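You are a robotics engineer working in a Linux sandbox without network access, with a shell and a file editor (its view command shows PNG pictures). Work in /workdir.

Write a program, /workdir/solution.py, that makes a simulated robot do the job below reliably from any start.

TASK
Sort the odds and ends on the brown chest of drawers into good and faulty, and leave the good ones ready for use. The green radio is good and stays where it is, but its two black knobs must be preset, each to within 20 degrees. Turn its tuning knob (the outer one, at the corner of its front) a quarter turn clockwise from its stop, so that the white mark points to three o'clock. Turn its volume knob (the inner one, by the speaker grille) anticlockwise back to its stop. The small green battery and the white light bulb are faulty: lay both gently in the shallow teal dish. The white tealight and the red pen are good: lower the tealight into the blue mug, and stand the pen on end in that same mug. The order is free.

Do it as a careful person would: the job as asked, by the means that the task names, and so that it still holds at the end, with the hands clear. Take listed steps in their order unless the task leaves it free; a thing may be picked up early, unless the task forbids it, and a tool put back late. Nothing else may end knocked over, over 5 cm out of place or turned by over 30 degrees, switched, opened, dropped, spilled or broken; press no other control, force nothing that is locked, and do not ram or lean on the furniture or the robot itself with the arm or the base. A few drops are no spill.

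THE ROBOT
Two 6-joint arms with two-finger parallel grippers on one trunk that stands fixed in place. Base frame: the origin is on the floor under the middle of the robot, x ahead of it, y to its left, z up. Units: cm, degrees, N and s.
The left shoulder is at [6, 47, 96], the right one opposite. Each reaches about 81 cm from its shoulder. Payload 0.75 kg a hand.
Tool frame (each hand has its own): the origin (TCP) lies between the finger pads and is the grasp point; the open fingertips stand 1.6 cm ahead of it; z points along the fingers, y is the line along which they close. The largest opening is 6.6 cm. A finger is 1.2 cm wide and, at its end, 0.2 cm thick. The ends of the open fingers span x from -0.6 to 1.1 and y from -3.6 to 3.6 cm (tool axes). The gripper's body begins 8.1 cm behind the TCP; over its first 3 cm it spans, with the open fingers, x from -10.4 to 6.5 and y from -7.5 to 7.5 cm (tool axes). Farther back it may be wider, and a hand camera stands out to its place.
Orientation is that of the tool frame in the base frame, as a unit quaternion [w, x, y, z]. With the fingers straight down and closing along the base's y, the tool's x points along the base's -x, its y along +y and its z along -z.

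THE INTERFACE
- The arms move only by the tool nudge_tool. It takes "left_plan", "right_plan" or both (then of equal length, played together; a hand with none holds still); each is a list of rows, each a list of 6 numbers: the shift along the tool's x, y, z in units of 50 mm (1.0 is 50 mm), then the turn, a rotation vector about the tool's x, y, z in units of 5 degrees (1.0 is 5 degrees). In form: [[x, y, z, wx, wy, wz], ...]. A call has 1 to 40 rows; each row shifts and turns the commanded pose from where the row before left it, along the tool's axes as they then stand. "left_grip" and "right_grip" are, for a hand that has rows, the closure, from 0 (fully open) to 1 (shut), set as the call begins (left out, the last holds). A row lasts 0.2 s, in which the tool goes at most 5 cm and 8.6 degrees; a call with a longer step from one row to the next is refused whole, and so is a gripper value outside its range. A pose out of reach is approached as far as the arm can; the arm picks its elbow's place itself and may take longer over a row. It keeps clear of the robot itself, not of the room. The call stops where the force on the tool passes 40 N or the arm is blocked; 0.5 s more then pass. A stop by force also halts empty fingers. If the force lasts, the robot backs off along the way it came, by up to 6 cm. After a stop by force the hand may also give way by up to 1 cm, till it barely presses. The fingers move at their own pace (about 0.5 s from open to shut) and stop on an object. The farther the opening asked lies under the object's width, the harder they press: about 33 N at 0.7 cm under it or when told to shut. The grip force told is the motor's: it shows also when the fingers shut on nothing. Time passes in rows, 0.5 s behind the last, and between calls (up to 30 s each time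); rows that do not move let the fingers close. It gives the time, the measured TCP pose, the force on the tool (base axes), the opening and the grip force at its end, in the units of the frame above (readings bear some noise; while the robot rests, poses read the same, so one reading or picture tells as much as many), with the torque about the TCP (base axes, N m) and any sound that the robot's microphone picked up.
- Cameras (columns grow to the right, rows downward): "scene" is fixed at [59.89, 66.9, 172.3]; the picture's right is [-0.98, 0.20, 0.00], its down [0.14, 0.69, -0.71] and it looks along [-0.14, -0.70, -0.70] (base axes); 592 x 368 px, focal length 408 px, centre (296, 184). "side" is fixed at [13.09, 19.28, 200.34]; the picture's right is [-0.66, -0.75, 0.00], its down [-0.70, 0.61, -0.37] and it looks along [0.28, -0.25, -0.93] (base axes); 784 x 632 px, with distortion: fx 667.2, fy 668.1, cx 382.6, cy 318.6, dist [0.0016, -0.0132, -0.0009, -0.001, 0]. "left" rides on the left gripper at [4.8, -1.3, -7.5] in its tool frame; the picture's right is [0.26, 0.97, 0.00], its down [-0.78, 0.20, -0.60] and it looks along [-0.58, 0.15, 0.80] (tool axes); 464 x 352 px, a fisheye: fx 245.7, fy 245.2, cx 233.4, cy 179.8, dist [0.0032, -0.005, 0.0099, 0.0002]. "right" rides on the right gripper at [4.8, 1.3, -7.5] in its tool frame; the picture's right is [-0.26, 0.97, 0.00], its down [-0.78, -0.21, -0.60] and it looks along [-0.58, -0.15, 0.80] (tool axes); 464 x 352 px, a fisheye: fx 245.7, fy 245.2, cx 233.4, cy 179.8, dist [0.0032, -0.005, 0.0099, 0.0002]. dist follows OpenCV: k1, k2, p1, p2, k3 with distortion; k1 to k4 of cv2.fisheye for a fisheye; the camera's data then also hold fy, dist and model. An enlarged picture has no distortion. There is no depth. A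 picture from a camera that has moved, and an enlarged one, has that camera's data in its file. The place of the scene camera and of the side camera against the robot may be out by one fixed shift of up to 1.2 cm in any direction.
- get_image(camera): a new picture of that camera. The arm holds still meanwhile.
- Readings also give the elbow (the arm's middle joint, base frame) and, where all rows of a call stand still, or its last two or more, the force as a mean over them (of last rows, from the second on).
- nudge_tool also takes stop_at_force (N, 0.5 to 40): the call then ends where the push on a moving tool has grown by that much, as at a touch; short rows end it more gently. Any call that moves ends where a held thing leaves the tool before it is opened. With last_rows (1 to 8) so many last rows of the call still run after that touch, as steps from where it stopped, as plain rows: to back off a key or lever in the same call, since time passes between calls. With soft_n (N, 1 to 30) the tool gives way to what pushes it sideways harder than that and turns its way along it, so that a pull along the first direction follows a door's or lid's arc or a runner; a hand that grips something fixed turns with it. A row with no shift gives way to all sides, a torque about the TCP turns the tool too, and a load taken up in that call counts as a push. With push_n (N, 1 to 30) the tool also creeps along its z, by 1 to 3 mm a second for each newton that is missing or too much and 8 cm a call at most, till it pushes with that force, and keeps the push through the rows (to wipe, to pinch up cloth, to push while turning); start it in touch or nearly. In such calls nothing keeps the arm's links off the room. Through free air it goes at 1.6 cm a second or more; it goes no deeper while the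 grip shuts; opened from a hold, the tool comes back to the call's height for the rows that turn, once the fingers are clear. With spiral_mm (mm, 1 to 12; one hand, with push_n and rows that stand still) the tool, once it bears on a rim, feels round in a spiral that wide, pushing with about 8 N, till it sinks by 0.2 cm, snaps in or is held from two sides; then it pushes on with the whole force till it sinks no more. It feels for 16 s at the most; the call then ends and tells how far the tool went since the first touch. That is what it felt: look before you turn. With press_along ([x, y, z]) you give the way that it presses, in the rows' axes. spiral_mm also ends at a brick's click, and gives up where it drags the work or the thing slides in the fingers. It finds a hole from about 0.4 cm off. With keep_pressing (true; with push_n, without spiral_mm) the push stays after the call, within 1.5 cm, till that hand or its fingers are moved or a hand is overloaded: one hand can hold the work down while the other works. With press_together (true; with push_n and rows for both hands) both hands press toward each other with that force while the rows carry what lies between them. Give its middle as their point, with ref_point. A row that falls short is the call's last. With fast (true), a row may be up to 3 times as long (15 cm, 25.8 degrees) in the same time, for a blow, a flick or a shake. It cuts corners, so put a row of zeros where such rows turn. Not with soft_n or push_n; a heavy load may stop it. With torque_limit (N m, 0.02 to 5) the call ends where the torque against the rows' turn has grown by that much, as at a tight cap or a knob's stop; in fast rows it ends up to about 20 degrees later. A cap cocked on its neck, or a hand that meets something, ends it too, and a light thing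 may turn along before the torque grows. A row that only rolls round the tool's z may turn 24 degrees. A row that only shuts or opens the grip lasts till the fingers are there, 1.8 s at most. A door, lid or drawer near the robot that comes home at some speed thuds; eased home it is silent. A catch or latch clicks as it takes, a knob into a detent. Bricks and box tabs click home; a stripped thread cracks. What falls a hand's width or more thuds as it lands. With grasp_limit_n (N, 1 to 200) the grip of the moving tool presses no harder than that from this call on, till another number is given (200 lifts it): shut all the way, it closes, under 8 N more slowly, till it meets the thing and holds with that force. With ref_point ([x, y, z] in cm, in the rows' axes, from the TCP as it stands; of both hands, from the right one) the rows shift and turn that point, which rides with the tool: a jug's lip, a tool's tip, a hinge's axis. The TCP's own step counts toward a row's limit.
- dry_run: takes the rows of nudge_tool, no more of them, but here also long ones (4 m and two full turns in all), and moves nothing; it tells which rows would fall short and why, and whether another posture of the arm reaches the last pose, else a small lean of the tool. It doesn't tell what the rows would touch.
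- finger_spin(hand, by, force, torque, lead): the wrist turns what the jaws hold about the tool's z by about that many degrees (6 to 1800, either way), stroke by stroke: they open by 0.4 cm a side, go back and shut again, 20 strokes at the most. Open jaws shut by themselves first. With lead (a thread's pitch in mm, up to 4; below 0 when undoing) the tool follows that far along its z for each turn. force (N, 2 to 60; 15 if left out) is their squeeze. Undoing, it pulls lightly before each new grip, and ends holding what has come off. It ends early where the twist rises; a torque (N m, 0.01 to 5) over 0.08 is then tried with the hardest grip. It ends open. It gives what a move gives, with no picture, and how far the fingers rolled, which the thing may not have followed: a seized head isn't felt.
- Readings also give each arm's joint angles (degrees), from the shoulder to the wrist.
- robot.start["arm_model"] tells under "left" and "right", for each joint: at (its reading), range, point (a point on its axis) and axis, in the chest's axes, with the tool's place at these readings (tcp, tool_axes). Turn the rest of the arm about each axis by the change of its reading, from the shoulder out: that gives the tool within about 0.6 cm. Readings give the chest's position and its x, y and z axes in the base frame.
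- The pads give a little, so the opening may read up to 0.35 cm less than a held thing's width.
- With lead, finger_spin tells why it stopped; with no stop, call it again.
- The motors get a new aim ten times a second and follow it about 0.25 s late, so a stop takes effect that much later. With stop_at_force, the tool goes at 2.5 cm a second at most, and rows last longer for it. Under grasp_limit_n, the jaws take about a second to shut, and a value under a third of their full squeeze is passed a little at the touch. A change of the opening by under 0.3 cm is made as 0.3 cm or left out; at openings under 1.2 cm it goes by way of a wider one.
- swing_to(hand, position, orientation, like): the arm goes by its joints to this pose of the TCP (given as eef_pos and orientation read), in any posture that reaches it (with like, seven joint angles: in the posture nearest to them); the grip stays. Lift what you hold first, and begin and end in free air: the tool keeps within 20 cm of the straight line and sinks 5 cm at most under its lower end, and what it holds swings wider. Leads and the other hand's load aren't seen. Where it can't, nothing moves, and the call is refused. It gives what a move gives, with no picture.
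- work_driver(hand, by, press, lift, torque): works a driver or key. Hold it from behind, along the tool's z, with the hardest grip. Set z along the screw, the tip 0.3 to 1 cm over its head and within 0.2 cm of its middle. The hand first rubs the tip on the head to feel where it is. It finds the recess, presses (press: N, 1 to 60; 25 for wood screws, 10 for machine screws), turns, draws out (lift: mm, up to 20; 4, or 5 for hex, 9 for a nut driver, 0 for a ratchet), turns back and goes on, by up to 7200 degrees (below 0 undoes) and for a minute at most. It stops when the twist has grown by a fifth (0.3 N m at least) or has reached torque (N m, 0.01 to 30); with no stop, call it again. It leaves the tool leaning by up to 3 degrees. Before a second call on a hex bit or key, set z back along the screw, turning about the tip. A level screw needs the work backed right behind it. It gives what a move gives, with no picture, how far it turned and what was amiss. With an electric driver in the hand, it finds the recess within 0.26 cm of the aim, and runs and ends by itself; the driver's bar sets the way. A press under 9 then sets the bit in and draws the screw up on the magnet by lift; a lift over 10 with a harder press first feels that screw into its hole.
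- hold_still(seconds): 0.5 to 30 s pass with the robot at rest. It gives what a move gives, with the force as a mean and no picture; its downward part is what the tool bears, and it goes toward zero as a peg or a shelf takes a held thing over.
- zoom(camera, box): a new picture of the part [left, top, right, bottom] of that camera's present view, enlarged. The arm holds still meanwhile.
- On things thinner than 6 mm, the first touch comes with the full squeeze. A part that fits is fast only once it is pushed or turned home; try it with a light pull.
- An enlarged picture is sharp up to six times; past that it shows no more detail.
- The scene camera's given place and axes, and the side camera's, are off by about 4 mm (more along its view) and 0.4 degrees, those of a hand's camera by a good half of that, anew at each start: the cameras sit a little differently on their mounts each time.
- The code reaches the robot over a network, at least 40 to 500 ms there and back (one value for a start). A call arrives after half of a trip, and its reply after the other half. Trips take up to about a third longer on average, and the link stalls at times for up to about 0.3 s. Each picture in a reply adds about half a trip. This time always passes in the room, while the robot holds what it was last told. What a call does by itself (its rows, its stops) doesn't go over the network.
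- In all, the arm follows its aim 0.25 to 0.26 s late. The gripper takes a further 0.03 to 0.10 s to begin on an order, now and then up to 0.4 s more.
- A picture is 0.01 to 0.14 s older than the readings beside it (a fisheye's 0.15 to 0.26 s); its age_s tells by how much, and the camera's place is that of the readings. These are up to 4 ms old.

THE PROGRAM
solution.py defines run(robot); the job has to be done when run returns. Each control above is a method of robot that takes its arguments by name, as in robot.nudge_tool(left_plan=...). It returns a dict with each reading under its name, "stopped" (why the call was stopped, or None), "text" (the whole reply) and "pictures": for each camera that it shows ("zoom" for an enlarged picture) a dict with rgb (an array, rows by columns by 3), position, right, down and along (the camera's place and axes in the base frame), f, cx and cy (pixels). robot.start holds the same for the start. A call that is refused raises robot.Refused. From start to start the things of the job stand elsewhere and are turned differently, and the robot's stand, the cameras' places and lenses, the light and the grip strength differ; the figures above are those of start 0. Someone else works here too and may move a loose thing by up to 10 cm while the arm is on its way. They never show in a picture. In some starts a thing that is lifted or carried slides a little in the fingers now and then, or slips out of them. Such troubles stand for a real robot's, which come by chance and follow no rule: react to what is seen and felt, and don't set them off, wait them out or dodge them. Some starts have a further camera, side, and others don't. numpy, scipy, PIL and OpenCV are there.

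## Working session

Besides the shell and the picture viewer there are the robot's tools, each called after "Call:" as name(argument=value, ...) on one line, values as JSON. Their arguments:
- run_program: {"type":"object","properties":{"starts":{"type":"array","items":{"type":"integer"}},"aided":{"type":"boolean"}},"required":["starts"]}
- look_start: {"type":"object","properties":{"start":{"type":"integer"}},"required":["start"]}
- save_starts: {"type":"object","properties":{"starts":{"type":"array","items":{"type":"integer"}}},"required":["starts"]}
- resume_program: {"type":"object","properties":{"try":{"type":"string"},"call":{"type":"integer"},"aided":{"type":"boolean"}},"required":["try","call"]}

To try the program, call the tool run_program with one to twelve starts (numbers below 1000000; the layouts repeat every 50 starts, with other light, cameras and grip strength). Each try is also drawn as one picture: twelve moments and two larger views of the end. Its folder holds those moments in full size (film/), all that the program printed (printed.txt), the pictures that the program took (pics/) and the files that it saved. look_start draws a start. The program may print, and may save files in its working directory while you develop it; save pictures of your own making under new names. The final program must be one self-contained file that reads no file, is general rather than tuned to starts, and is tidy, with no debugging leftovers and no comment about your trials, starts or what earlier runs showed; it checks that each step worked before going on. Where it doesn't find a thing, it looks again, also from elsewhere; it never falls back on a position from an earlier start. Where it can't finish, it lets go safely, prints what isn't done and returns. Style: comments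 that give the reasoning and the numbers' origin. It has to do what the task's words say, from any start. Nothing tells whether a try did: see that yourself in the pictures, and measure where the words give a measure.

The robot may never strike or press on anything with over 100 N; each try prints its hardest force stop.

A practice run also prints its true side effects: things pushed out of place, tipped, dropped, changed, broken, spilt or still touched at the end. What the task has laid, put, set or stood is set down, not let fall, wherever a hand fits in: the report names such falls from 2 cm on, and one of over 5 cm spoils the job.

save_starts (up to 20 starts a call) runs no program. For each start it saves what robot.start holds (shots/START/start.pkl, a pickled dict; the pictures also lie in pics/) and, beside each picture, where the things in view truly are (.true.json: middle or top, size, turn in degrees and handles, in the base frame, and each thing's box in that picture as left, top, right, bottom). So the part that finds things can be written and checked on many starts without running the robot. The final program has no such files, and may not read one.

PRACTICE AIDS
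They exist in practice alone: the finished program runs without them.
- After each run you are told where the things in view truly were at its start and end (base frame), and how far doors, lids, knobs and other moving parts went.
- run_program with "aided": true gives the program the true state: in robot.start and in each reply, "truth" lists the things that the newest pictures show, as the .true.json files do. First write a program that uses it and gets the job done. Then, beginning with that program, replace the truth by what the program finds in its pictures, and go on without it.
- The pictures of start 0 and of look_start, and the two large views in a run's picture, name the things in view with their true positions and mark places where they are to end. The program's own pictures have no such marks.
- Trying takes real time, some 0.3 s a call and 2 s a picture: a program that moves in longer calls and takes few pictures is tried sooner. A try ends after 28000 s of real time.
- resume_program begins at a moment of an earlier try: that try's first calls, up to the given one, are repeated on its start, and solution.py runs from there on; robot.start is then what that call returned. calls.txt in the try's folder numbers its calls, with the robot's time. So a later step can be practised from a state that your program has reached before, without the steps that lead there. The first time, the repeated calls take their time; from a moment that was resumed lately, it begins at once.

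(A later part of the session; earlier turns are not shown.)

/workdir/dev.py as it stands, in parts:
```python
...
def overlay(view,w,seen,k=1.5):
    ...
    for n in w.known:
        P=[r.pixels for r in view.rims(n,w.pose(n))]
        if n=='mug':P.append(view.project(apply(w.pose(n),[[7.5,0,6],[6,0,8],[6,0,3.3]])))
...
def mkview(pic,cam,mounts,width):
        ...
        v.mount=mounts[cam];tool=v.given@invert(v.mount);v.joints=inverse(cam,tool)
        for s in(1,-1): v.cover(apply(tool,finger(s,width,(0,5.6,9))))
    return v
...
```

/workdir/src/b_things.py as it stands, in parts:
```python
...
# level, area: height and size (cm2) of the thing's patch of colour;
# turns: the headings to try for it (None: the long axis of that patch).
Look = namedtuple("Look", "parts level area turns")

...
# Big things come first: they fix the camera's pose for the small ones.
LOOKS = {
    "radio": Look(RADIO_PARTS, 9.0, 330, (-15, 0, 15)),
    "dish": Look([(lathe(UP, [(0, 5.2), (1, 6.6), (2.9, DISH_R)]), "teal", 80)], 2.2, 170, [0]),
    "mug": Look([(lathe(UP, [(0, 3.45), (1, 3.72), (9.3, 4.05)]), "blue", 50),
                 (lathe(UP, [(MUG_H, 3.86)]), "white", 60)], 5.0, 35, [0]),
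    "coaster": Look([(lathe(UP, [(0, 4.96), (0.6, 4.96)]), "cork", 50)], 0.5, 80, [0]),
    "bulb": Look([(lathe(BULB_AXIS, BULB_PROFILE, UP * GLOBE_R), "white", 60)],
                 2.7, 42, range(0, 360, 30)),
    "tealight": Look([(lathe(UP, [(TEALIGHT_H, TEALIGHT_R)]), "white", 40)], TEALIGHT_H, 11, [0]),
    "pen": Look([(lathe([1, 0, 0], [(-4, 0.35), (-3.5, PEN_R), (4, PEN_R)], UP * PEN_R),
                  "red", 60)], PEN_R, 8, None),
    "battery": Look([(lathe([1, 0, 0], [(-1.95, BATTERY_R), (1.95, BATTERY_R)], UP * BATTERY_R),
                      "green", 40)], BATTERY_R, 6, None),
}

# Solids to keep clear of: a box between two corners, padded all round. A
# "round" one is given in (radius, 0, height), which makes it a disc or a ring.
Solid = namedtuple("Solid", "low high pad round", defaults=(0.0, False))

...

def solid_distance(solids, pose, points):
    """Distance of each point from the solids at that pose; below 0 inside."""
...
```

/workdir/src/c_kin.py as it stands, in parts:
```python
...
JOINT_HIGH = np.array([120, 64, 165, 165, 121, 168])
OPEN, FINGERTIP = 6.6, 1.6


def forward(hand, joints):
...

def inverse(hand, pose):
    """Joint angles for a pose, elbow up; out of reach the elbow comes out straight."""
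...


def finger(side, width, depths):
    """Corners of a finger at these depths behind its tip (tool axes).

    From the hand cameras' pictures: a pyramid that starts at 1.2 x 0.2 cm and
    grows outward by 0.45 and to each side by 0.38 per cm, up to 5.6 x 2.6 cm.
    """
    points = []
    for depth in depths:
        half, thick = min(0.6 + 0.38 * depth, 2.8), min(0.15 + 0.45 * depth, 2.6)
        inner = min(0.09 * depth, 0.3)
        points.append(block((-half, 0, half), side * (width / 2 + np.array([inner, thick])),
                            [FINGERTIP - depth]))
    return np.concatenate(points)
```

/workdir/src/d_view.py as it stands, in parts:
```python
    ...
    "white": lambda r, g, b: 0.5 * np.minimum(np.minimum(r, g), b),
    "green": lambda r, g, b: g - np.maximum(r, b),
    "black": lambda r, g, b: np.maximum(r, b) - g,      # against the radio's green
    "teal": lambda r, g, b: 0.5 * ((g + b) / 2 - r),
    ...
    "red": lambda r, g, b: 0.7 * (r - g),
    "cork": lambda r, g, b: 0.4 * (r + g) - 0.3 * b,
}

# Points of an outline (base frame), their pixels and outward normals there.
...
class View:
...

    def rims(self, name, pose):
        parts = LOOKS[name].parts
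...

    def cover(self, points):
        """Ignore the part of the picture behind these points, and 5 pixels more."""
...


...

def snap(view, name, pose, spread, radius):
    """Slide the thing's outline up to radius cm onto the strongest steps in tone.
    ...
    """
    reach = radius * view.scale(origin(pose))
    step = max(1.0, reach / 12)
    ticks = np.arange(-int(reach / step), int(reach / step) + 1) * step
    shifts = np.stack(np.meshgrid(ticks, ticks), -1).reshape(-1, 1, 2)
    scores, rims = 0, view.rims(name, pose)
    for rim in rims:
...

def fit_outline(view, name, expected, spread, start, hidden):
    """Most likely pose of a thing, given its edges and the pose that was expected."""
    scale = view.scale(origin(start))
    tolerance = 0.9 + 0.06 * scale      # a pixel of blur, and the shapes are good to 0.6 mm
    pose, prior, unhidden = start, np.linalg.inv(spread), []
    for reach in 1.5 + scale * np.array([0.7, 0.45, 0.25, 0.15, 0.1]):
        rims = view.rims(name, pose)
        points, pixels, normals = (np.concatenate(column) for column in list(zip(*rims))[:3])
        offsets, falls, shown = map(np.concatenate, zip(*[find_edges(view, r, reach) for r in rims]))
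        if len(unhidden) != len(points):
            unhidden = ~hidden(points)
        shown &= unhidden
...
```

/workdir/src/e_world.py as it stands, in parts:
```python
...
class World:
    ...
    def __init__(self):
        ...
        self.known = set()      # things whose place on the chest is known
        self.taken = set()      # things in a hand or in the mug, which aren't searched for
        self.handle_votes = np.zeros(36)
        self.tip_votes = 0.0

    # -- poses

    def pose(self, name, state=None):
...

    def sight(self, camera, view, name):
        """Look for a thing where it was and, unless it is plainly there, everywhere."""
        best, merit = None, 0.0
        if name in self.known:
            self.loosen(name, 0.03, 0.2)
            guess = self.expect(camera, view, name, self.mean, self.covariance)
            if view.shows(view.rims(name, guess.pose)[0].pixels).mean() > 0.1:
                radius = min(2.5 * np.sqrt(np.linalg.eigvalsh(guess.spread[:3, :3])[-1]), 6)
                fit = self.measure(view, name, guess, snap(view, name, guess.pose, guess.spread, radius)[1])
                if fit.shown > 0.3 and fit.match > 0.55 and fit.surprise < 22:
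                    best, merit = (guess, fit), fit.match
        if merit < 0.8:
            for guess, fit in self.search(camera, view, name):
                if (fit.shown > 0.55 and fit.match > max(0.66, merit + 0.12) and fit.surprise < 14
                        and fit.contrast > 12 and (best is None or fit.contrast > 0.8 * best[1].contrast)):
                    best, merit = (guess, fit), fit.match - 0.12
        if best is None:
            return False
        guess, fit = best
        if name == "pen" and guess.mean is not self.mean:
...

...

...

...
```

View /workdir/v/a.png

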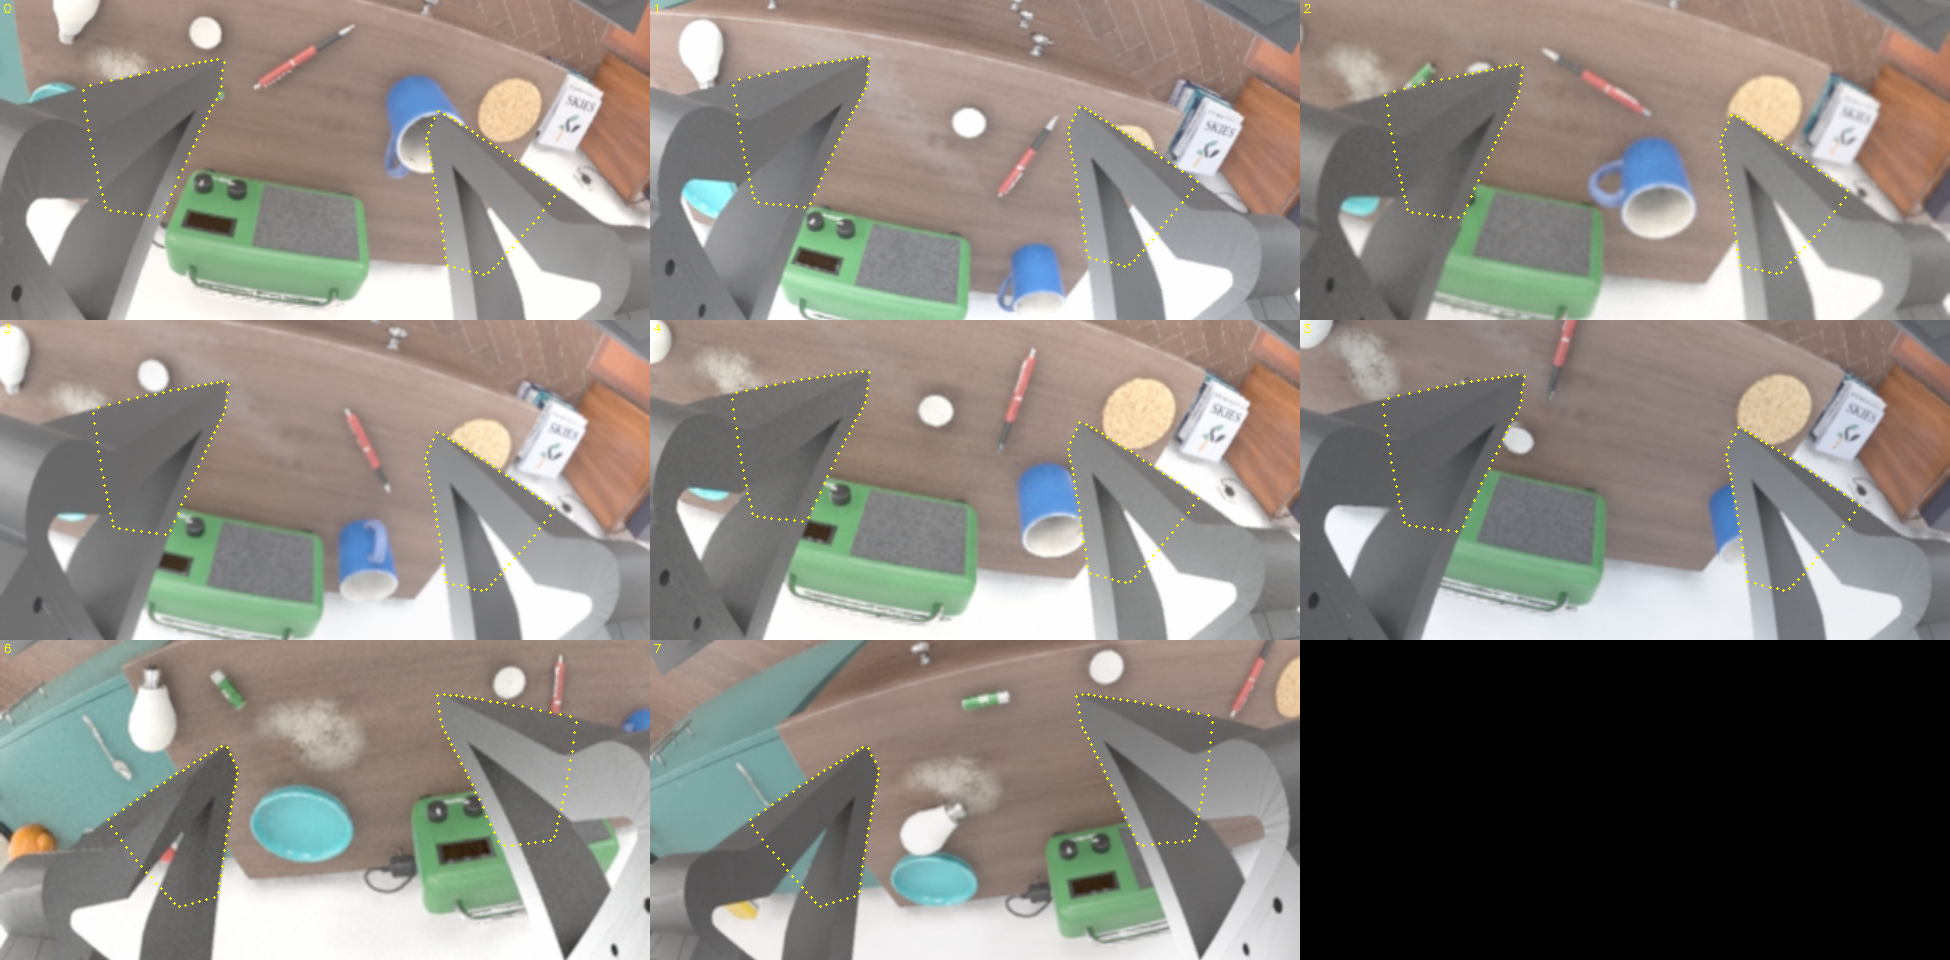

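```bash
cd /workdir && python3 - <<'EOF'
s=open('src/c_kin.py').read()
s=s[:s.index("def finger(")]+'''def finger(side, width, depths):
    """Edge points of a finger at these depths behind its tip (tool axes).

    Its outline in the hand cameras is that of a pyramid, 1.0 x 0.2 cm at the
    tip and 3.2 x 1.6 cm at a depth of 4 cm.
    """
    points = []
    for depth in depths:
        xs = np.linspace(max(-0.19 - 0.345 * depth, -3.0), min(0.78 + 0.2 * depth, 2.2), 3)
        ys = np.minimum([0.09 * depth, 0.19 + 0.44 * depth], [0.5, 2.8])
        points.append(block(xs, side * (width / 2 + ys), [FINGERTIP - depth]))
    return np.concatenate(points)


def fingers(width, depths):
    return np.concatenate([finger(side, width, depths) for side in (1, -1)])


HAND_BODY = np.concatenate([
    block((-3, 0, 3), np.linspace(-7.5, 7.5, 9), (-8.1, -11.3)),            # the fingers' rail
    block((-10.8, -8.4, -6), (-2.2, 0, 2.2), (-9, -11.5, -14)),             # housing on its back
    block((3.5, 6.5), (-2.8, 0, 2.8), (-7.3, -9.7))])                       # hand camera


def hull(width, load=()):
    """Points of the hand and what it holds (tool axes), and the room each needs.

    The tips are placed to about 0.2 cm, and a degree's error adds to that
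    farther back. The wrist is a row of balls of radius 3.5 cm.
    """
    tips = fingers(width, (0, 0.7, 1.4, 2.1, 2.8, 3.8, 5, 6.5, 8.2))
    points = [tips, HAND_BODY, block([0], [0], (-13, -16.5, -20)), np.reshape(load, (-1, 3))]
    rooms = [0.15 + 0.04 * (FINGERTIP - tips[:, 2]), 0.6, 4.1, 0.1]
    return np.concatenate(points), np.concatenate(
        [np.broadcast_to(room, len(part)) for room, part in zip(rooms, points)])


'''
s=s.replace("OPEN, FINGERTIP = 6.6, 1.6\n","OPEN, FINGERTIP = 6.6, 1.6\nPAD_TIP = np.array([0.25, 0, FINGERTIP])    # where the pads' middle line ends\n")
old=s[s.index("def inverse("):s.index("def finger(")]
new='''def wrist_of(pose):
    return origin(pose) - WRIST_TO_TCP * pose[:3, 2]


def reach_to(hand, wrist):
    """The first three joints, elbow up; out of reach the elbow comes out straight."""
    span = wrist - SHOULDERS[hand]
    cosine = (span @ span - UPPER_ARM ** 2 - FOREARM ** 2) / (2 * UPPER_ARM * FOREARM)
    fold = np.arccos(np.clip(cosine, -1, 1))
    pitch = (np.arctan2(length(span[:2]), span[2])
             - np.arctan2(FOREARM * np.sin(fold), UPPER_ARM + FOREARM * np.cos(fold)))
    return bearing(span), np.degrees(pitch) - CRANK, np.degrees(fold) + CRANK


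def inverse(hand, pose):
    """Joint angles for a pose of the tool."""
    waist, shoulder, elbow = reach_to(hand, wrist_of(pose))
    rest = (rot_z(waist) @ rot_y(shoulder + elbow)).T @ pose[:3, :3]
    bend = np.degrees(np.arccos(np.clip(rest[2, 2], -1, 1)))
    return np.array([waist, shoulder, elbow, bearing(rest[:, 2]), bend,
                     bearing((-rest[2, 0], rest[2, 1]))])


def within_range(joints):
    return bool(np.all((JOINT_LOW <= joints) & (joints <= JOINT_HIGH)))


def strain(joints):
    """Cost of a posture: near 0 when easy, 1 and more near a limit, infinite beyond."""
    if not within_range(joints):
        return np.inf
    _, _, elbow, roll, bend, spin = joints
    excess = [(52 - elbow) / 12, (32 - bend) / 12, (bend - 108) / 12,
              (abs(roll) - 60) / 90, (abs(spin) - 60) / 110]
    return np.sum(np.maximum(excess, 0) ** 2)


def aim(turn, lean, roll=0.0):
    """Tool axes: the fingers lean from straight down toward the heading turn.

    They close level and square to that heading, unless rolled about it.
    """
    return rot_z(turn) @ rot_x(roll) @ rot_y(-lean) @ DOWN


def backed(pose, distance):
    """The pose drawn back along the fingers."""
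    return shifted(pose, -distance * pose[:3, 2])


'''
s=s.replace(old,new)
open('src/c_kin.py','w').write(s)

s=open('src/d_view.py').read()
s=s.replace('''    "green": lambda r, g, b: g - np.maximum(r, b),
''','''    "green": lambda r, g, b: np.maximum(g - np.maximum(r, b), -6),    # brown and teal alike
''').replace('''    "cork": lambda r, g, b: 0.4 * (r + g) - 0.3 * b,
''','''    "cork": lambda r, g, b: 0.4 * (r + g) - 0.3 * b,
    "dark": lambda r, g, b: -45 * np.log(r + 8),
''')
old=s[s.index("    def rims(self"):s.index("    def cover(")]
s=s.replace(old,'''    def rims(self, parts, pose):
        return [self.rim(apply(pose, points), *rest) for points, *rest in parts]

    def brown_share(self, rim):
        """How much of what lies just outside an outline has the chest's colour."""
        pixels = rim.pixels + rim.normals * (1.5 + 0.8 * self.scale(rim.points[0]))
        r, g, b = (sample(channel, pixels) for channel in self.channels)
        brown, shown = (r > 1.05 * g) & (r > 1.02 * b) & (r < 1.8 * g), self.shows(pixels)
        return (brown & shown).sum() / max(shown.sum(), 1)

''')
s=s.replace("def snap(view, name, pose","def snap(view, parts, pose").replace("scores, rims = 0, view.rims(name, pose)","scores, rims = 0, view.rims(parts, pose)")
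s=s.replace("def fit_outline(view, name,","def fit_outline(view, parts,").replace("        rims = view.rims(name, pose)\n","        rims = view.rims(parts, pose)\n")
s=s.replace('''        if len(unhidden) != len(points):
''','''        if unhidden is None:
''').replace("np.linalg.inv(spread), []","np.linalg.inv(spread), None")
s=s.replace('''    scale = view.scale(origin(start))
''','''    scale = min(view.scale(origin(start)), 18)
''')
s=s.replace("view.scale(origin(pose))\n    step","view.scale(origin(pose))\n    step")
open('src/d_view.py','w').write(s)

s=open('src/b_things.py').read()
s=s.replace('''# turns: the headings to try for it (None: the long axis of that patch).
Look = namedtuple("Look", "parts level area turns")''','''# turns: the headings to try for it (None: the long axis of that patch);
# match: share of its outline that must lie on edges for it to count as found.
Look = namedtuple("Look", "parts level area turns match")''')
old=s[s.index("LOOKS = {"):s.index("# Solids to keep")]
s=s.replace(old,'''LOOKS = {
    "radio": Look(RADIO_PARTS, 9.0, 330, (-12, 0, 12), 0.66),
    "dish": Look([(lathe(UP, [(0, 5.2), (1, 6.6), (2.9, DISH_R)]), "teal", 80)],
                 2.2, 170, [0], 0.7),
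    "mug": Look([(lathe(UP, [(0, 3.45), (1, 3.72), (9.3, 4.05)]), "blue", 50),
                 (lathe(UP, [(MUG_H, 3.86)]), "white", 60)], 5.0, 35, [0], 0.64),
    "coaster": Look([(lathe(UP, [(0, 4.96), (0.6, 4.96)]), "cork", 50)], 0.5, 80, [0], 0.8),
    "bulb": Look([(lathe(BULB_AXIS, BULB_PROFILE, UP * GLOBE_R), "white", 60)],
                 2.7, 42, range(0, 360, 30), 0.76),
    "tealight": Look([(lathe(UP, [(TEALIGHT_H, TEALIGHT_R)]), "white", 40)],
                     TEALIGHT_H, 11, [0], 0.88),
    "pen": Look([(lathe([1, 0, 0], [(-4, 0.35), (-3.5, PEN_R), (4, PEN_R)], UP * PEN_R),
                  "red", 60)], PEN_R, 8, None, 0.76),
    "battery": Look([(lathe([1, 0, 0], [(-1.95, BATTERY_R), (1.95, BATTERY_R)], UP * BATTERY_R),
                      "green", 40)], BATTERY_R, 6, None, 0.68),
}

''')
s=s.replace('''def solid_distance(''','''# Points on the surface of each thing that gets carried.
SKINS = {
    "battery": lathe([1, 0, 0], [(s, BATTERY_R) for s in (-2.9, -1, 1, 2.9)], UP * BATTERY_R, 6),
    "bulb": lathe(BULB_AXIS, [(-7.3, 1.2), (-5.1, 1.5), (-3.2, 2.2)] + arc(GLOBE_R, -25, 80, 5),
                  UP * GLOBE_R, 10),
    "tealight": lathe(UP, [(0, TEALIGHT_R), (TEALIGHT_H, TEALIGHT_R)], count=10),
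    "pen": lathe([1, 0, 0], [(s, 0.4) for s in np.linspace(PEN_BUTTON, PEN_TIP, 15)], UP * PEN_R, 4),
}


def solid_distance(''')
open('src/b_things.py','w').write(s)

s=open('src/e_world.py').read()
old=s[s.index("    def sight("):s.index("    def expect(")]
new='''    def sight(self, camera, view, name):
        """Look for a thing where it was and, unless it is plainly there, elsewhere."""
        best, to_beat = None, LOOKS[name].match
        if name in self.known:
            self.loosen(name, 0.03, 0.2)
            guess = self.expect(camera, view, name, self.mean, self.covariance)
            radius = min(2.5 * np.sqrt(np.linalg.eigvalsh(guess.spread[:3, :3])[-1]), 6)
            fit = self.measure(view, name, guess, snap(view, guess.parts, guess.pose, guess.spread, radius)[1])
            if fit.shown > 0.3 and fit.match > 0.55 and fit.surprise < 22:
                best, to_beat = (guess, fit), max(to_beat, fit.match + 0.17)
            elif fit.shown > 0.6 and camera in HANDS:
                self.missing.add(name)
        if to_beat < 1:
            for guess, fit in self.search(camera, view, name):
                if fit.match > to_beat:
                    best, to_beat = (guess, fit), fit.match
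        if best is None:
            return False
        guess, fit = best
        if name == "pen" and guess.mean is not self.mean:
            self.tip_votes = 0.0
        gain = guess.covariance @ guess.jacobian.T @ np.linalg.inv(guess.spread)
        self.mean = guess.mean + gain @ difference(fit.pose, guess.pose)
        covariance = guess.covariance - gain @ (guess.spread - fit.covariance) @ gain.T
        self.covariance = (covariance + covariance.T) / 2
        self.known.add(name)
        self.missing.discard(name)
        return True

    def search(self, camera, view, name):
        """Fit the thing to the most promising patches of its colour; yields sound fits.

        A thing is moved by 10 cm at most, so patches farther off count only
        once it has been missed.
        """
        look, starts = LOOKS[name], []
        middle = look.parts[0][0].mean(0) * [1, 1, 0]
        for x, y, long_axis in find_patches(view, name):
            patch = np.array([x, y, TABLE + look.level])
            if name in self.known - self.missing and length(patch - self.place(name)) > 17:
                continue
            if name != "radio" and self.hidden(view, patch[None], name)[0]:
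                continue
            for turn in look.turns or [long_axis]:
                place = patch - rot_z(turn) @ middle
                guess = self.expect(camera, view, name, *self.afresh(name, (*place[:2], turn), NEW_SPREAD))
                radius = 7 if name in ("radio", "mug", "dish") else 2
                starts.append((*snap(view, guess.parts, guess.pose, guess.spread, radius), guess))
        for _, start, guess in sorted(starts, key=lambda start: -start[0])[:3]:
            fit = self.measure(view, name, guess, start)
            on_chest = (name in ("radio", "mug") or self.in_dish(origin(fit.pose))
                        or view.brown_share(view.rims(guess.parts, fit.pose)[0]) > 0.3 + 0.3 * (look.area < 20))
            if fit.shown > 0.6 and fit.surprise < 14 and fit.contrast > 17 and on_chest:
                yield guess, fit

    def measure(self, view, name, guess, start):
        return fit_outline(view, guess.parts, guess.pose, guess.spread, start,
                           lambda points: self.hidden(view, points, name))

'''
s=s.replace(old,new)
s=s.replace('''        ray = 0.02 * (origin(pose) - origin(view.pose))
        noise = np.diag(np.square([0.06, 0.06, 0.06, 1.5, 1.5, 0.7]))
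        noise[:3, :3] += np.outer(ray, ray)
        return Guess(mean, covariance, pose, jacobian, jacobian @ covariance @ jacobian.T + noise)
''','''        ray, blur = origin(pose) - origin(view.pose), 0.05 + 0.6 / view.scale(origin(pose))
        noise = np.diag(np.square([blur, blur, blur, 1.5, 1.5, 0.7]))
        noise[:3, :3] += np.outer(ray, ray) * 0.02 ** 2
        parts = LOOKS[name].parts
        if name == "radio" and unit(ray) @ pose[:3, 0] < 0.3:
            parts = parts[:1]       # its front is seen edge on
        return Guess(mean, covariance, parts, pose, jacobian, jacobian @ covariance @ jacobian.T + noise)
''').replace("# distance by 2 %, and the shapes are good to 0.6 mm and a degree.","# distance by 2 %, and its place by 0.6 pixels; the shapes are good to 0.5 mm.")
s=s.replace('"mean covariance pose jacobian spread"','"mean covariance parts pose jacobian spread"').replace('view.rims("mug", frame(place))','view.rims(LOOKS["mug"].parts, frame(place))')
s=s.replace('''        self.taken = set() ''','''        self.missing = set()    # those that a hand camera didn't find there
        self.taken = set() ''')
open('src/e_world.py','w').write(s)
s=open('dev.py').read()
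s=s.replace("view.rims(n,w.pose(n))","view.rims(LOOKS[n].parts,w.pose(n))").replace("(0,5.6,9)","(0,4,9)")
open('dev.py','w').write(s)
EOF
cat > src/f_arm.py <<'EOF'
# ---------------------------------------------------------------- moving an arm

class Trouble(Exception):
    """A step didn't work; the job looks again and starts that part anew."""


# The joints stick, so each comes to rest short of its command by this much
# (degrees), whichever way it went. Taken a little under the measured values,
# so that a correction doesn't overshoot. The shoulder's grows with its load.
STICTION = np.array([0.12, 1.2, 0.45, 0.2, 0.2, 0.2])
SHOULDER_STICTION_PER_CM = 0.022    # of reach beyond 55 cm


def read_pose(reply, hand):
    w, *axis = reply[hand + "_orientation"]
    turn = unit(np.array(axis)) * 2 * np.degrees(np.arctan2(length(axis), w))
    return frame(reply[hand + "_eef_pos"], rot(turn))


class Arm:
    """One arm: moves to true poses by commanding ahead of the joints' lag."""

    def __init__(self, robot, world, hand):
        self.robot, self.world, self.hand = robot, world, hand
        self.command = read_pose(robot.start, hand)
        self.joints = inverse(hand, self.command)
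        self.width = robot.start[hand + "_width"]
        self.way = np.zeros(6)      # how each joint last went: -1 or 1
        self.sag = np.zeros(6)      # the lag that is the same either way
        self.held = None            # name of the thing in the hand
        self.grip = None            # its pose in tool axes
        self.given_mount = invert(self.command) @ camera_pose(robot.start["pictures"][hand])
        self.mount = self.given_mount
        self.mount_covariance = np.diag(np.square([0.23] * 3 + [0.23] * 3))

    @property
    def pose(self):
        return self.world.tool(self.hand, self.joints)

    def hull(self, width=None):
        load = apply(self.grip, SKINS[self.held]) if self.held else ()
        return hull(self.width if width is None else width, load)

    def lag(self, joints, way):
        """How far the joints will rest from their command."""
        reach = length((origin(forward(self.hand, joints)) - SHOULDERS[self.hand])[:2])
        load = np.eye(6)[1] * SHOULDER_STICTION_PER_CM * (reach - 55)
        return self.sag + load - way * (STICTION + load)

    def follow(self, path, free=True, **options):
        """Run through these joint angles, a row or so for each.

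        The lag is learnt only from free moves, not where the tool bears on something.
        """
        start, furthest, commands = self.joints, self.joints, [self.command]
        for joints in path:
            turned = (joints - furthest) * self.way <= 0
            turned &= np.abs(joints - furthest) > 0.12      # about a millimetre
            self.way = np.where(turned, np.sign(joints - furthest), self.way)
            furthest = np.where((joints - furthest) * self.way > 0, joints, furthest)
            commands += line(commands[-1], forward(self.hand, joints - self.lag(joints, self.way)), 2.7)
        commands.append(commands[-1])
        for first in range(0, len(commands) - 1, 40):
            stopped = self.send(commands[first:first + 41], **options)
            if stopped:
                break
        if self.held and self.width < GRIPS[self.held].widths[0]:
            raise Trouble(f"the {self.held} slipped out of the hand")
        if stopped:
            raise Trouble(f"the {self.hand} arm was stopped: {stopped}")
        if free:
            moved = (self.joints - start) * self.way > 0.2
            excess = self.joints - inverse(self.hand, self.command) - self.lag(self.joints, self.way)
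            # A joint that hasn't moved tells only that it needs a harder push.
            self.sag += np.where(moved | (excess * self.way < 0), np.clip(excess, -2, 2), 0)

    def send(self, commands, grip=None, **options):
        """One call of nudge_tool along these commanded poses; returns why it was stopped."""
        steps = [invert(before) @ after for before, after in zip(commands, commands[1:])]
        options[self.hand + "_plan"] = [
            (np.concatenate([origin(step), rotvec(step[:3, :3])]) / 5).tolist() for step in steps]
        if grip is not None:
            options[self.hand + "_grip"] = float(np.clip(1 - grip / OPEN, 0, 1))
        reply = self.robot.nudge_tool(**options)
        read = read_pose(reply, self.hand)
        self.joints, self.width = inverse(self.hand, read), reply[self.hand + "_width"]
        self.command = commands[-1]
        if reply["stopped"]:        # the command then lies as far along as the tool got
            self.command = min((pose for pair in zip(commands, commands[1:]) for pose in line(*pair, 0.2)),
                               key=lambda pose: length(difference(pose, read) * [1, 1, 1, 0.2, 0.2, 0.2]))
        return reply["stopped"]

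    def straight(self, goal, step=0.8, **options):
        """Move the tool along a straight line, step cm a row."""
        path = [self.world.joints(self.hand, pose) for pose in line(self.pose, goal, step)]
        if np.abs(np.diff([self.joints] + path, axis=0)).max() > 30:
            raise Trouble("the wrist would have to flip")
        self.follow(path, **options)

    def settle(self, goal, tolerance=0.15, step=0.8, **options):
        """Move straight to a pose and correct until the fingertips are there."""
        self.straight(goal, step, **options)
        for _ in range(3):
            if length(apply(self.pose, PAD_TIP) - apply(goal, PAD_TIP)) < tolerance:
                break
            self.straight(goal, step)

    def set_opening(self, width, force=200):
        """Open or shut the fingers where they are; 200 N lifts the limit on the squeeze."""
        for _ in range(3):      # under a limit the jaws can take longer than one call
            before = self.width
            self.send([self.command] * 4, grip=width, grasp_limit_n=force)
            if abs(self.width - before) < 0.05 or abs(self.width - width) < 0.15:
                break

    def view(self, picture):
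        """The hand camera's picture with the fingers and their load blanked out."""
        view = View(picture)
        self.joints = view.joints = inverse(self.hand, view.given @ invert(self.given_mount))
        view.pose = self.mount
        if self.width > OPEN - 0.1:
            self.calibrate_mount(view)
        view.pose = view.mount = self.mount
        for side in (1, -1):
            view.cover(finger(side, self.width, (0, 4, 9)))
        if self.held:
            view.cover(apply(self.grip, SKINS[self.held]))
        return view

    def calibrate_mount(self, view):
        """Correct the camera's place on the hand by where it sees the fingers."""
        parts = [(finger(side, OPEN, (0, 4)), "dark", 60) for side in (1, -1)]
        spread = self.mount_covariance + np.diag(np.square([0.02] * 6))
        start = snap(view, parts, np.eye(4), spread, 2.5 * np.sqrt(spread[0, 0]))[1]
        fit = fit_outline(view, parts, np.eye(4), spread, start, lambda points: points[:, 2] < -2)
        if fit.match > 0.6 and fit.surprise < 22:
            self.mount, self.mount_covariance = invert(fit.pose) @ self.mount, fit.covariance


EOF
cat > src/g_plan.py <<'EOF'
# -------------------------------------------------------------------- planning

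# opening: of the fingers on the way down; force: the squeeze; widths: what the
# opening may read with the thing in it (the pads give up to 0.35 cm); above:
# how far back from the grasp the fingertips are clear of the thing's top.
Grip = namedtuple("Grip", "opening force widths above")

GRIPS = {
    "battery": Grip(3.4, 22, (0.9, 1.8), 2.0),
    "bulb": Grip(OPEN, 18, (5.0, 6.3), 4.4),
    "tealight": Grip(6.0, 18, (3.2, 4.1), 2.0),
    "pen": Grip(3.0, 30, (0.55, 1.6), 1.9),
}
HOVER = 5.0     # the first close look is taken this much farther back


class Room:
    """The known things as obstacles, frozen for one round of planning."""

    def __init__(self, world, without=()):
        self.world = world
        self.solids = [(SOLIDS[name], world.pose(name)) for name in world.known - set(without)]
        if "radio" in world.known:
            self.solids.append(([WALL, NEXT_DOOR], frame(world.place("radio"))))

    def clearance(self, pose, shape, table=False):
        """Room to spare round the hand. Unless table, the fingers and load may rest on it."""
        points, rooms = apply(pose, shape[0]), shape[1]
        distance = np.where(table | (rooms > 0.55), points[:, 2] - TABLE, np.inf)
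        for solids, place in self.solids:
            distance = np.minimum(distance, solid_distance(solids, place, points))
        return np.min(distance - rooms)

    def cost(self, hand, poses, shape):
        """Strain and tightness of the worst of these poses; infinite if one can't be had."""
        cost = max(strain(self.world.joints(hand, pose)) for pose in poses)
        if cost < np.inf:
            spare = min(self.clearance(pose, shape) for pose in poses)
            cost += 3 * max(1 - spare, 0) ** 2 if spare > 0 else np.inf
        return cost

    def route(self, arm, goal):
        """Joint angles that lead from where the arm is to the goal pose, clear of everything.

        The joints go evenly from start to end, which keeps the wrist within
        its range, while the hand is lifted over what is in the way. A load is
        kept low, so that it comes to no harm if it slips.
        """
        hand, shape = arm.hand, arm.hull()
        start, end = arm.joints, self.world.joints(hand, goal)
        count = 2 + int(np.max(np.abs(end - start) / [2, 2.2, 2.5, 6, 5, 7]) * (1.4 if arm.held else 1))
        steps, margin = np.arange(count + 1), 1.6 if arm.held else 3.0
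        share = (1 - np.cos(np.pi * steps / count)) / 4 + steps / count / 2     # gentle at both ends

        def spare(joints):
            return self.clearance(self.world.tool(hand, joints), shape, table=True)

        def bent(joints, lift, pull):
            wrist = wrist_of(forward(hand, joints)) - SHOULDERS[hand] + lift * UP
            radius = min(length(wrist[:2]) - pull, np.sqrt(59.4 ** 2 - wrist[2] ** 2))
            wrist[:2] = unit(wrist[:2]) * radius
            return np.concatenate([reach_to(hand, wrist + SHOULDERS[hand]), joints[3:]])

        # Near the ends there may be less room than the margin.
        wanted = np.minimum(margin, np.minimum(spare(start) + 0.3 * steps, spare(end) + 0.3 * steps[::-1]))
        base = start + share[:, None] * (end - start)
        for pull in (0, 6, 12, 20):     # bow toward the shoulder if the way is barred
            pulls, lifts = pull * np.sin(np.pi * steps / count), np.zeros(count + 1)
            for k in steps[1:-1]:
                lifts[k] = next((lift for lift in np.arange(-9.0 if arm.held else 0.0, 26, 1.0)
                                 if spare(bent(base[k], lift, pulls[k])) >= wanted[k]), 26)
            lifts = np.max(lifts - 1.2 * np.abs(steps[:, None] - steps), axis=1)
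            path = ([bent(start, lift, 0) for lift in np.arange(1, lifts[0], 1.2)]
                    + [bent(*point) for point in zip(base, lifts, pulls)]
                    + [bent(end, lift, 0) for lift in np.arange(1, lifts[-1], 1.2)[::-1]] + [end])
            if min(map(spare, path)) > min(wanted.min(), 1.0) - 0.3:
                return path
        raise Trouble("no clear way for the hand")


def seat(point, axes, width, lowest):
    """Tool pose with the pads' middle line through point and the fingertips down to lowest."""
    pose = frame(point - axes @ PAD_TIP, axes)
    height = apply(pose, fingers(width, [0]))[:, 2].min()
    return backed(pose, (height - lowest) / axes[2, 2])


def grasps(name):
    """Ways to take a thing, as (cost, tool pose in the thing's axes)."""
    opening = GRIPS[name].opening
    if name == "tealight":      # by the upper half of its wall, so that it hangs low
        for turn, lean, roll in product(range(0, 360, 15), range(-30, 41, 10), (-10, 0, 10)):
            yield ((lean / 22) ** 2 + (roll / 8) ** 2,
                   seat(UP * 1.0, aim(turn, lean, roll), 2 * TEALIGHT_R, 0.3))
    elif name == "bulb":        # across the globe where it is widest, the tips 1.2 cm past it
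        centre = UP * GLOBE_R - 0.4 * BULB_AXIS
        for turn, skew, lean, roll in product((0, 180), (-15, 0, 15), range(-36, 37, 12), range(-24, 25, 12)):
            axes = aim(turn + skew, lean, roll)
            yield ((lean / 30) ** 2 + (roll / 25) ** 2 + (skew / 14) ** 2,
                   frame(centre - axes @ (PAD_TIP - [0, 0, 1.2]), axes))
    elif name == "battery":     # a skew one turns square as the fingers close
        for turn, skew, lean, roll in product((0, 180), (-18, 0, 18), range(-40, 41, 10), range(-18, 19, 6)):
            yield ((lean / 35) ** 2 + (roll / 11) ** 2 + (skew / 15) ** 2,
                   seat(UP * BATTERY_R, aim(turn + skew, lean, roll), opening, 0))
    else:
        # Pen: 11 cm from the end it will stand on, as the mug is 8.8 deep. The
        # fingers lean toward that end, so they slant down once it is upright.
        for foot, span, flip, lean, roll in product((PEN_TIP, PEN_BUTTON), (10.3, 11, 11.8), (0, 180),
                                                    range(20, 56, 7), (-10, -5, 0, 5, 10)):
            axes = aim(0 if foot > 0 else 180, lean, roll) @ rot_z(flip)
            point = np.array([foot - np.sign(foot) * span, 0, PEN_R])
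            yield (((lean - 36) / 16) ** 2 + (roll / 6) ** 2 + abs(span - 11) / 3 + 0.3 * (foot < 0),
                   seat(point, axes, opening, 0))


def resting_places(world, name, grip):
    """Where a thing held so may be set down, as (cost, its pose, height to come down from)."""
    turns = range(0, 360, 15)
    if name in ("battery", "bulb"):
        floor = world.place("dish") + DISH_FLOOR * UP
        if name == "battery":   # along the dish's side, to leave the middle for the bulb
            for turn, side in product(turns, (-3.9, -3.0, 3.0, 3.9)):
                yield (3.9 - abs(side), frame(floor + side * heading(turn + 90), rot_z(turn)), 3.6)
        else:
            for turn, side in product(turns, (-1.6, -0.8, 0, 0.8, 1.6)):
                place = floor - BULB_MIDDLE * heading(turn) + side * heading(turn + 90)
                yield (abs(side) / 4, frame(place, rot_z(turn)), 3.6)
    elif name == "tealight":
        depth, offset = deepest_in_mug(grip)
        for turn in turns:
            place = world.place("mug") + (MUG_H - depth) * UP + rot_z(turn) @ offset
            yield (0, frame(place, rot_z(turn)), depth + 1.8)
    else:
        foot = PEN_TIP if origin(invert(grip))[0] < 2 else PEN_BUTTON
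        gap = world.gap_in_mug
        for turn, tilt in product(turns, (0, 8, 16)):
            # Tilted, it starts on the lean across the mug that it will take when let go.
            axes = rot(tilt * np.cross(unit(gap), UP)) @ rot_z(turn) @ rot_y(90 * np.sign(foot))
            place = world.place("mug") + gap + MUG_FLOOR * UP - axes @ (foot, 0, PEN_R)
            yield (abs(tilt - 8) / 20, frame(place, axes), MUG_H + 1.2)


def deepest_in_mug(grip):
    """How far under the rim the tealight's foot can go, and its offset from the middle.

    The fingers widen toward their roots, so the rim stops them after 2 to 3 cm.
    """
    tool = invert(grip)
    points = apply(tool, fingers(2 * TEALIGHT_R, np.arange(0, 5, 0.1)))
    offset = tool[:3, 2] * [1, 1, 0] * 1.6
    wide = length((points + offset)[:, :2]) > MUG_BORE - 0.15
    return points[wide, 2].min(), offset


Placing = namedtuple("Placing", "cost tool drop")


def best_placing(room, hand, name, grip, places):
    """The easiest of these resting places for a thing held so."""
    shape = hull(GRIPS[name].widths[1] + 0.3, apply(grip, SKINS[name]))
    options = []
    for cost, pose, drop in places:
        tool = pose @ invert(grip)
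        options.append((cost + strain(room.world.joints(hand, tool)), cost, tool, drop))
    best = Placing(np.inf, None, None)
    for least, cost, tool, drop in sorted(options, key=lambda option: option[0]):
        if least >= best.cost:
            break
        # The tealight's last 3 cm are fitted to the mug already.
        heights = (3, drop) if name == "tealight" else (0, drop / 2, drop)
        cost += room.cost(hand, [shifted(tool, height * UP) for height in heights], shape)
        if cost < best.cost:
            best = Placing(cost, tool, drop)
    return best


Plan = namedtuple("Plan", "cost hand grasp")


def plan_transfer(world, name, places):
    """The best hand and grasp to take a thing to one of places(grip)."""
    room, thing, grip = Room(world, [name]), world.pose(name), GRIPS[name]
    shape, best = hull(grip.opening), Plan(np.inf, None, None)
    options = [(cost + strain(world.joints(hand, thing @ grasp)), cost, hand, grasp)
               for cost, grasp in grasps(name) for hand in HANDS]
    failures = dict.fromkeys(HANDS, 0)
    for least, cost, hand, grasp in sorted(options, key=lambda option: option[0]):
        if least >= best.cost - 0.25:
            break
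        if failures[hand] > 60:     # this hand evidently can't get there
            continue
        way_in = [backed(thing @ grasp, back) for back in (0, grip.above, grip.above + HOVER)]
        cost += room.cost(hand, way_in + [shifted(thing @ grasp, 2.5 * UP)], shape)
        if cost < best.cost:
            cost += best_placing(room, hand, name, invert(grasp), places(invert(grasp))).cost
            failures[hand] += cost == np.inf
            if cost < best.cost:
                best = Plan(cost, hand, grasp)
    return best


def knob_pose(world, knob, pitch, turn):
    """Tool pose that holds a knob, pitched down and then turned clockwise about its axis.

    The pads' middle line meets the axis 0.55 cm off the radio's front, which
    leaves the tips 0.3 cm clear of it and 1 cm of the knob between them.
    """
    axes = rot_x(turn) @ aim(0, 90 - pitch)
    return world.pose("radio") @ frame(KNOBS[knob] - [0.55, 0, 0] - axes @ PAD_TIP, axes)


KNOB_OPENING, KNOB_FORCE, KNOB_ABOVE = 3.9, 10, 2.6
Stroke = namedtuple("Stroke", "cost hand pitch first last")


def plan_stroke(world, knob, angle, busy):
    """The best hand, pitch and part of the circle for turning a knob by angle or part of it."""
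    room, shape, best = Room(world), hull(KNOB_OPENING), Stroke(np.inf, None, None, None, None)
    turns = np.arange(-60, 61, 5)
    for hand, pitch in product(HANDS, (26, 32, 38, 44)):
        costs = []
        for turn in turns:
            pose = knob_pose(world, knob, pitch, turn)
            costs.append(room.cost(hand, [backed(pose, back) for back in (0.8, KNOB_ABOVE + 3)], shape))
        for part in (1, 0.66, 0.4):
            span = max(int(np.ceil(abs(angle) * part / 5)), 1)
            for k in range(len(turns) - span):
                cost = (max(costs[k:k + span + 1]) + ((pitch - 32) / 12) ** 2 + 4 * (1 - part)
                        + (hand != busy) * 0.8 + abs(turns[k] + 2.5 * span) / 60)
                if cost < best.cost:
                    first = turns[k] if angle > 0 else turns[k + span]
                    best = Stroke(cost, hand, pitch, first, first + angle * part)
    return best


EOF
sed -i 's/        self.tip_votes = 0.0\n\n    # -- poses/XX/' src/e_world.py
python3 - <<'EOF'
s=open('/workdir/src/e_world.py').read()
s=s.replace("        self.tip_votes = 0.0\n\n    # -- poses","        self.tip_votes = 0.0\n        self.gap_in_mug = np.zeros(3)   # where the pen's foot goes, from the mug's middle\n\n    # -- poses")
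open('/workdir/src/e_world.py','w').write(s)
EOF
cat > tp1.py <<'EOF'
exec(open('dev.py').read())
def world_of(s):
    T=shot_truth(s);w=World()
    for n,t in T.items():
        w.mean[w.slots[n]]=t;w.known.add(n)
        if n=='mug':w.handle_votes[int(round(t[2]/10))%36]=1
    return w
def desc(w,n,p):
    if p.cost==np.inf:return n+' NONE'
    t=w.pose(n)@p.grasp;q=w.joints(p.hand,t);z=t[:3,2]
    return '%s %s %.1f lean %.0f roll %.0f q%s'%(n[:4],p.hand[0],p.cost,np.degrees(np.arccos(-z[2])),np.degrees(np.arcsin(t[2,1])),q[2:].round().astype(int))
if __name__=='__main__':
  for s in map(int,sys.argv[1:]):
    w=world_of(s);o=[];t0=time.time();w.gap_in_mug=2.4*heading(120)
    if len(w.known)<7:print(s,w.known);continue
    for n in('battery','bulb','tealight','k','pen'):
        if n=='k':
            for k,a in(('tuning',45),('volume',-45)):
                st=plan_stroke(w,k,a,None);o.append('%s %s'%(k[:3],st.cost<99 and (round(float(st.cost),1),st.hand[0],st.pitch,int(st.first),int(st.last))))
            continue
        p=plan_transfer(w,n,lambda g:resting_places(w,n,g));o.append(desc(w,n,p))
        if n=='battery' and p.cost<99:
            pl=best_placing(Room(w,[n]),p.hand,n,invert(p.grasp),resting_places(w,n,invert(p.grasp)));w.put(n,pl.tool@invert(p.grasp))
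        else:w.known.discard(n)
    print(s,'%.0fs'%(time.time()-t0),' | '.join(o),flush=True)
EOF
python3 tp1.py 0 1 2 3 4 5 6 7 8 9 > /tmp/o1 2>&1 & python3 tp1.py 10 11 12 13 14 15 16 17 18 19 >/tmp/o2 2>&1; wait; cat /tmp/o1 /tmp/o2
```

```text
0 3s batt r 1.1 lean 10 roll 0 q[63  0 66 -1] | bulb r 0.8 lean 12 roll 0 q[126  -6  44  25] | teal l 0.8 lean 20 roll 0 q[ 71 -18  60  59] | tun (1.3, 'r', 32, -35, 10) | vol (1.3, 'r', 32, 15, -30) | pen l 1.2 lean 27 roll 0 q[112 -19  29  34]
1 4s batt r 1.4 lean 10 roll 0 q[ 49   2  72 -10] | bulb r 0.7 lean 0 roll 0 q[104   0  61 -97] | teal l 0.1 lean 0 roll 0 q[ 58   0  79 -59] | tun (1.3, 'l', 32, -20, 25) | vol (1.3, 'l', 32, 30, -15) | pen l 1.9 lean 20 roll 0 q[117   5  33 -11]
2 3s batt r 1.1 lean 10 roll 0 q[55 -8 73 48] | bulb r 0.9 lean 17 roll 12 q[117  -5  40  59] | tealight NONE | tun (1.6, 'r', 32, -15, 30) | vol (1.9, 'l', 26, 15, -30) | pen l 1.4 lean 27 roll 0 q[123  25  27 -44]
3 6s batt r 1.0 lean 0 roll 0 q[75  0 71 90] | bulb r 0.9 lean 12 roll -12 q[127  -6  44 -65] | teal l 0.7 lean 10 roll 0 q[47 -1 73  4] | tun (1.3, 'r', 32, -35, 10) | vol (1.3, 'r', 32, 15, -30) | pen l 2.5 lean 21 roll 5 q[64 18 85 45]
4 3s batt r 2.1 lean 31 roll -6 q[ 82 -11  36   8] | bulb r 0.8 lean 12 roll 12 q[120  13  50  29] | teal l 1.9 lean 30 roll 0 q[52  0 49  1] | tun (1.3, 'r', 32, -30, 15) | vol (1.6, 'r', 26, 20, -25) | pen l 0.4 lean 34 roll 0 q[82 36 72 69]
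5 3s batt r 1.0 lean 0 roll 0 q[ 62   0  77 -98] | bulb r 0.8 lean 12 roll 0 q[123  14  51 -73] | teal l 0.0 lean 0 roll 0 q[ 61   0  77 -49] | tun (1.3, 'r', 32, -35, 10) | vol (1.3, 'r', 32, 15, -30) | pen l 0.5 lean 34 roll 0 q[116  47  42  84]
6 7s batt r 1.6 lean 6 roll -6 q[ 64   0  70 -90] | bulb r 1.8 lean 27 roll -12 q[126 -35  43 -69] | teal l 1.5 lean 20 roll 0 q[ 51  13  65 140] | tun (1.3, 'r', 32, -35, 10) | vol (1.3, 'r', 32, 15, -30) | pen l 0.5 lean 34 roll 0 q[97 42 51 87]
7 3s batt r 0.9 lean 0 roll 0 q[112   0  56  23] | bulb r 0.8 lean 12 roll -12 q[115  -8  67  57] | teal l 0.0 lean 0 roll 0 q[ 67   0  75 -50] | tun (1.3, 'r', 32, -25, 20) | vol (1.4, 'l', 32, 20, -25) | pen l 0.5 lean 34 roll 0 q[107  44  42 -87]
8 2s batt r 1.5 lean 20 roll 0 q[ 76   4  49 -12] | bulb r 0.6 lean 0 roll 0 q[122   0  56  17] | teal l 0.2 lean 10 roll 0 q[61 -8 71 51] | tun (1.3, 'r', 32, -35, 10) | vol (1.3, 'r', 32, 15, -30) | pen l 0.8 lean 34 roll 0 q[105  44  44  91]
9 4s batt r 1.5 lean 20 roll 0 q[106  21  45 -61] | bulb r 1.2 lean 17 roll -12 q[ 86  14  55 -97] | teal l 0.2 lean 10 roll 0 q[62 -8 70 51] | tun (1.3, 'r', 32, -30, 15) | vol (1.6, 'r', 26, 20, -25) | pen l 1.5 lean 20 roll 0 q[ 68  -3  92 -10]
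10 5s batt r 0.9 lean 0 roll 0 q[101   0  60 -73] | bulb r 0.7 lean 0 roll 0 q[120   0  57 -19] | teal l 0.9 lean 20 roll 0 q[ 52 -17  68  56] | tun (1.3, 'r', 32, -35, 10) | vol (1.3, 'r', 32, 15, -30) | pen l 1.4 lean 20 roll 0 q[122   1  32  -1]
11 2s batt r 1.4 lean 16 roll -12 q[ 86 -10  53 -15] | bulb r 0.2 lean 0 roll 0 q[103   0  62  22] | teal l 1.9 lean 30 roll 0 q[ 56 -14  50  27] | tun (1.4, 'r', 32, -40, 5) | vol (1.3, 'r', 32, 10, -35) | pen l 0.8 lean 27 roll 0 q[ 95 -11  34  22]
12 4s batt r 1.0 lean 0 roll 0 q[102   0  60  28] | bulb r 1.2 lean 17 roll 12 q[115  16  66 -83] | teal l 1.9 lean 30 roll 0 q[58 -7 47 13] | tun (1.3, 'r', 32, -35, 10) | vol (1.3, 'r', 32, 15, -30) | pen l 0.4 lean 34 roll 0 q[120 -47  46 -76]
13 3s batt r 0.9 lean 0 roll 0 q[105   0  59 -32] | bulb r 0.8 lean 12 roll 0 q[133 -10  45  45] | teal l 0.0 lean 0 roll 0 q[ 67   0  75 -58] | tun (1.3, 'r', 32, -35, 10) | vol (1.3, 'r', 32, 15, -30) | pen r 1.4 lean 27 roll 0 q[74 -3 42  5]
14 4s batt r 1.5 lean 20 roll 0 q[ 77  16  55 -50] | bulb r 1.4 lean 17 roll -12 q[ 102   17   52 -108] | teal l 0.2 lean 10 roll 0 q[67 -8 68 52] | tun (1.3, 'r', 32, -35, 10) | vol (1.3, 'r', 32, 15, -30) | pen l 1.2 lean 27 roll 0 q[ 86 -30  66 101]
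15 1s batt r 3.0 lean 16 roll -12 q[ 57 -15  73 -60] | bulb r 0.3 lean 0 roll 0 q[129   0  55 -85] | teal l 0.0 lean 0 roll 0 q[102   0  60 -45] | tun (1.3, 'r', 32, -35, 10) | vol (1.3, 'r', 32, 15, -30) | pen l 2.7 lean 21 roll 5 q[88 -2 43 18]
16 5s batt r 2.2 lean 31 roll -6 q[ 63 -32  76  87] | bulb r 2.3 lean 27 roll -12 q[109 -18  33   8] | teal l 3.0 lean 20 roll 0 q[ 83 -18  54  55] | tun (1.3, 'r', 32, -30, 15) | vol (1.6, 'r', 26, 20, -25) | pen l 2.8 lean 27 roll 5 q[ 72 -26  55  74]
17 4s batt r 0.9 lean 0 roll 0 q[ 96   0  62 -31] | bulb r 0.7 lean 0 roll 0 q[127   0  55  42] | teal l 0.8 lean 20 roll 0 q[ 54 -14  65  46] | tun (1.4, 'r', 32, -40, 5) | vol (1.3, 'r', 32, 10, -35) | pen l 0.4 lean 34 roll 0 q[130  52  36  84]
18 3s batt r 0.9 lean 0 roll 0 q[ 83   0  67 -16] | bulb r 0.9 lean 12 roll -12 q[121 -13  50 -25] | tealight NONE | tun (1.3, 'r', 32, -35, 10) | vol (1.3, 'r', 32, 15, -30) | pen l 0.6 lean 34 roll 0 q[  69  -33   50 -116]
19 3s batt r 0.9 lean 0 roll 0 q[ 90   0  64 -38] | bulb r 0.8 lean 12 roll 12 q[119  13  60 -23] | teal l 0.0 lean 0 roll 0 q[ 66   0  75 -57] | tun (1.4, 'r', 32, -40, 5) | vol (1.3, 'r', 32, 10, -35) | pen l 0.4 lean 34 roll 0 q[120  48  43  81]
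```

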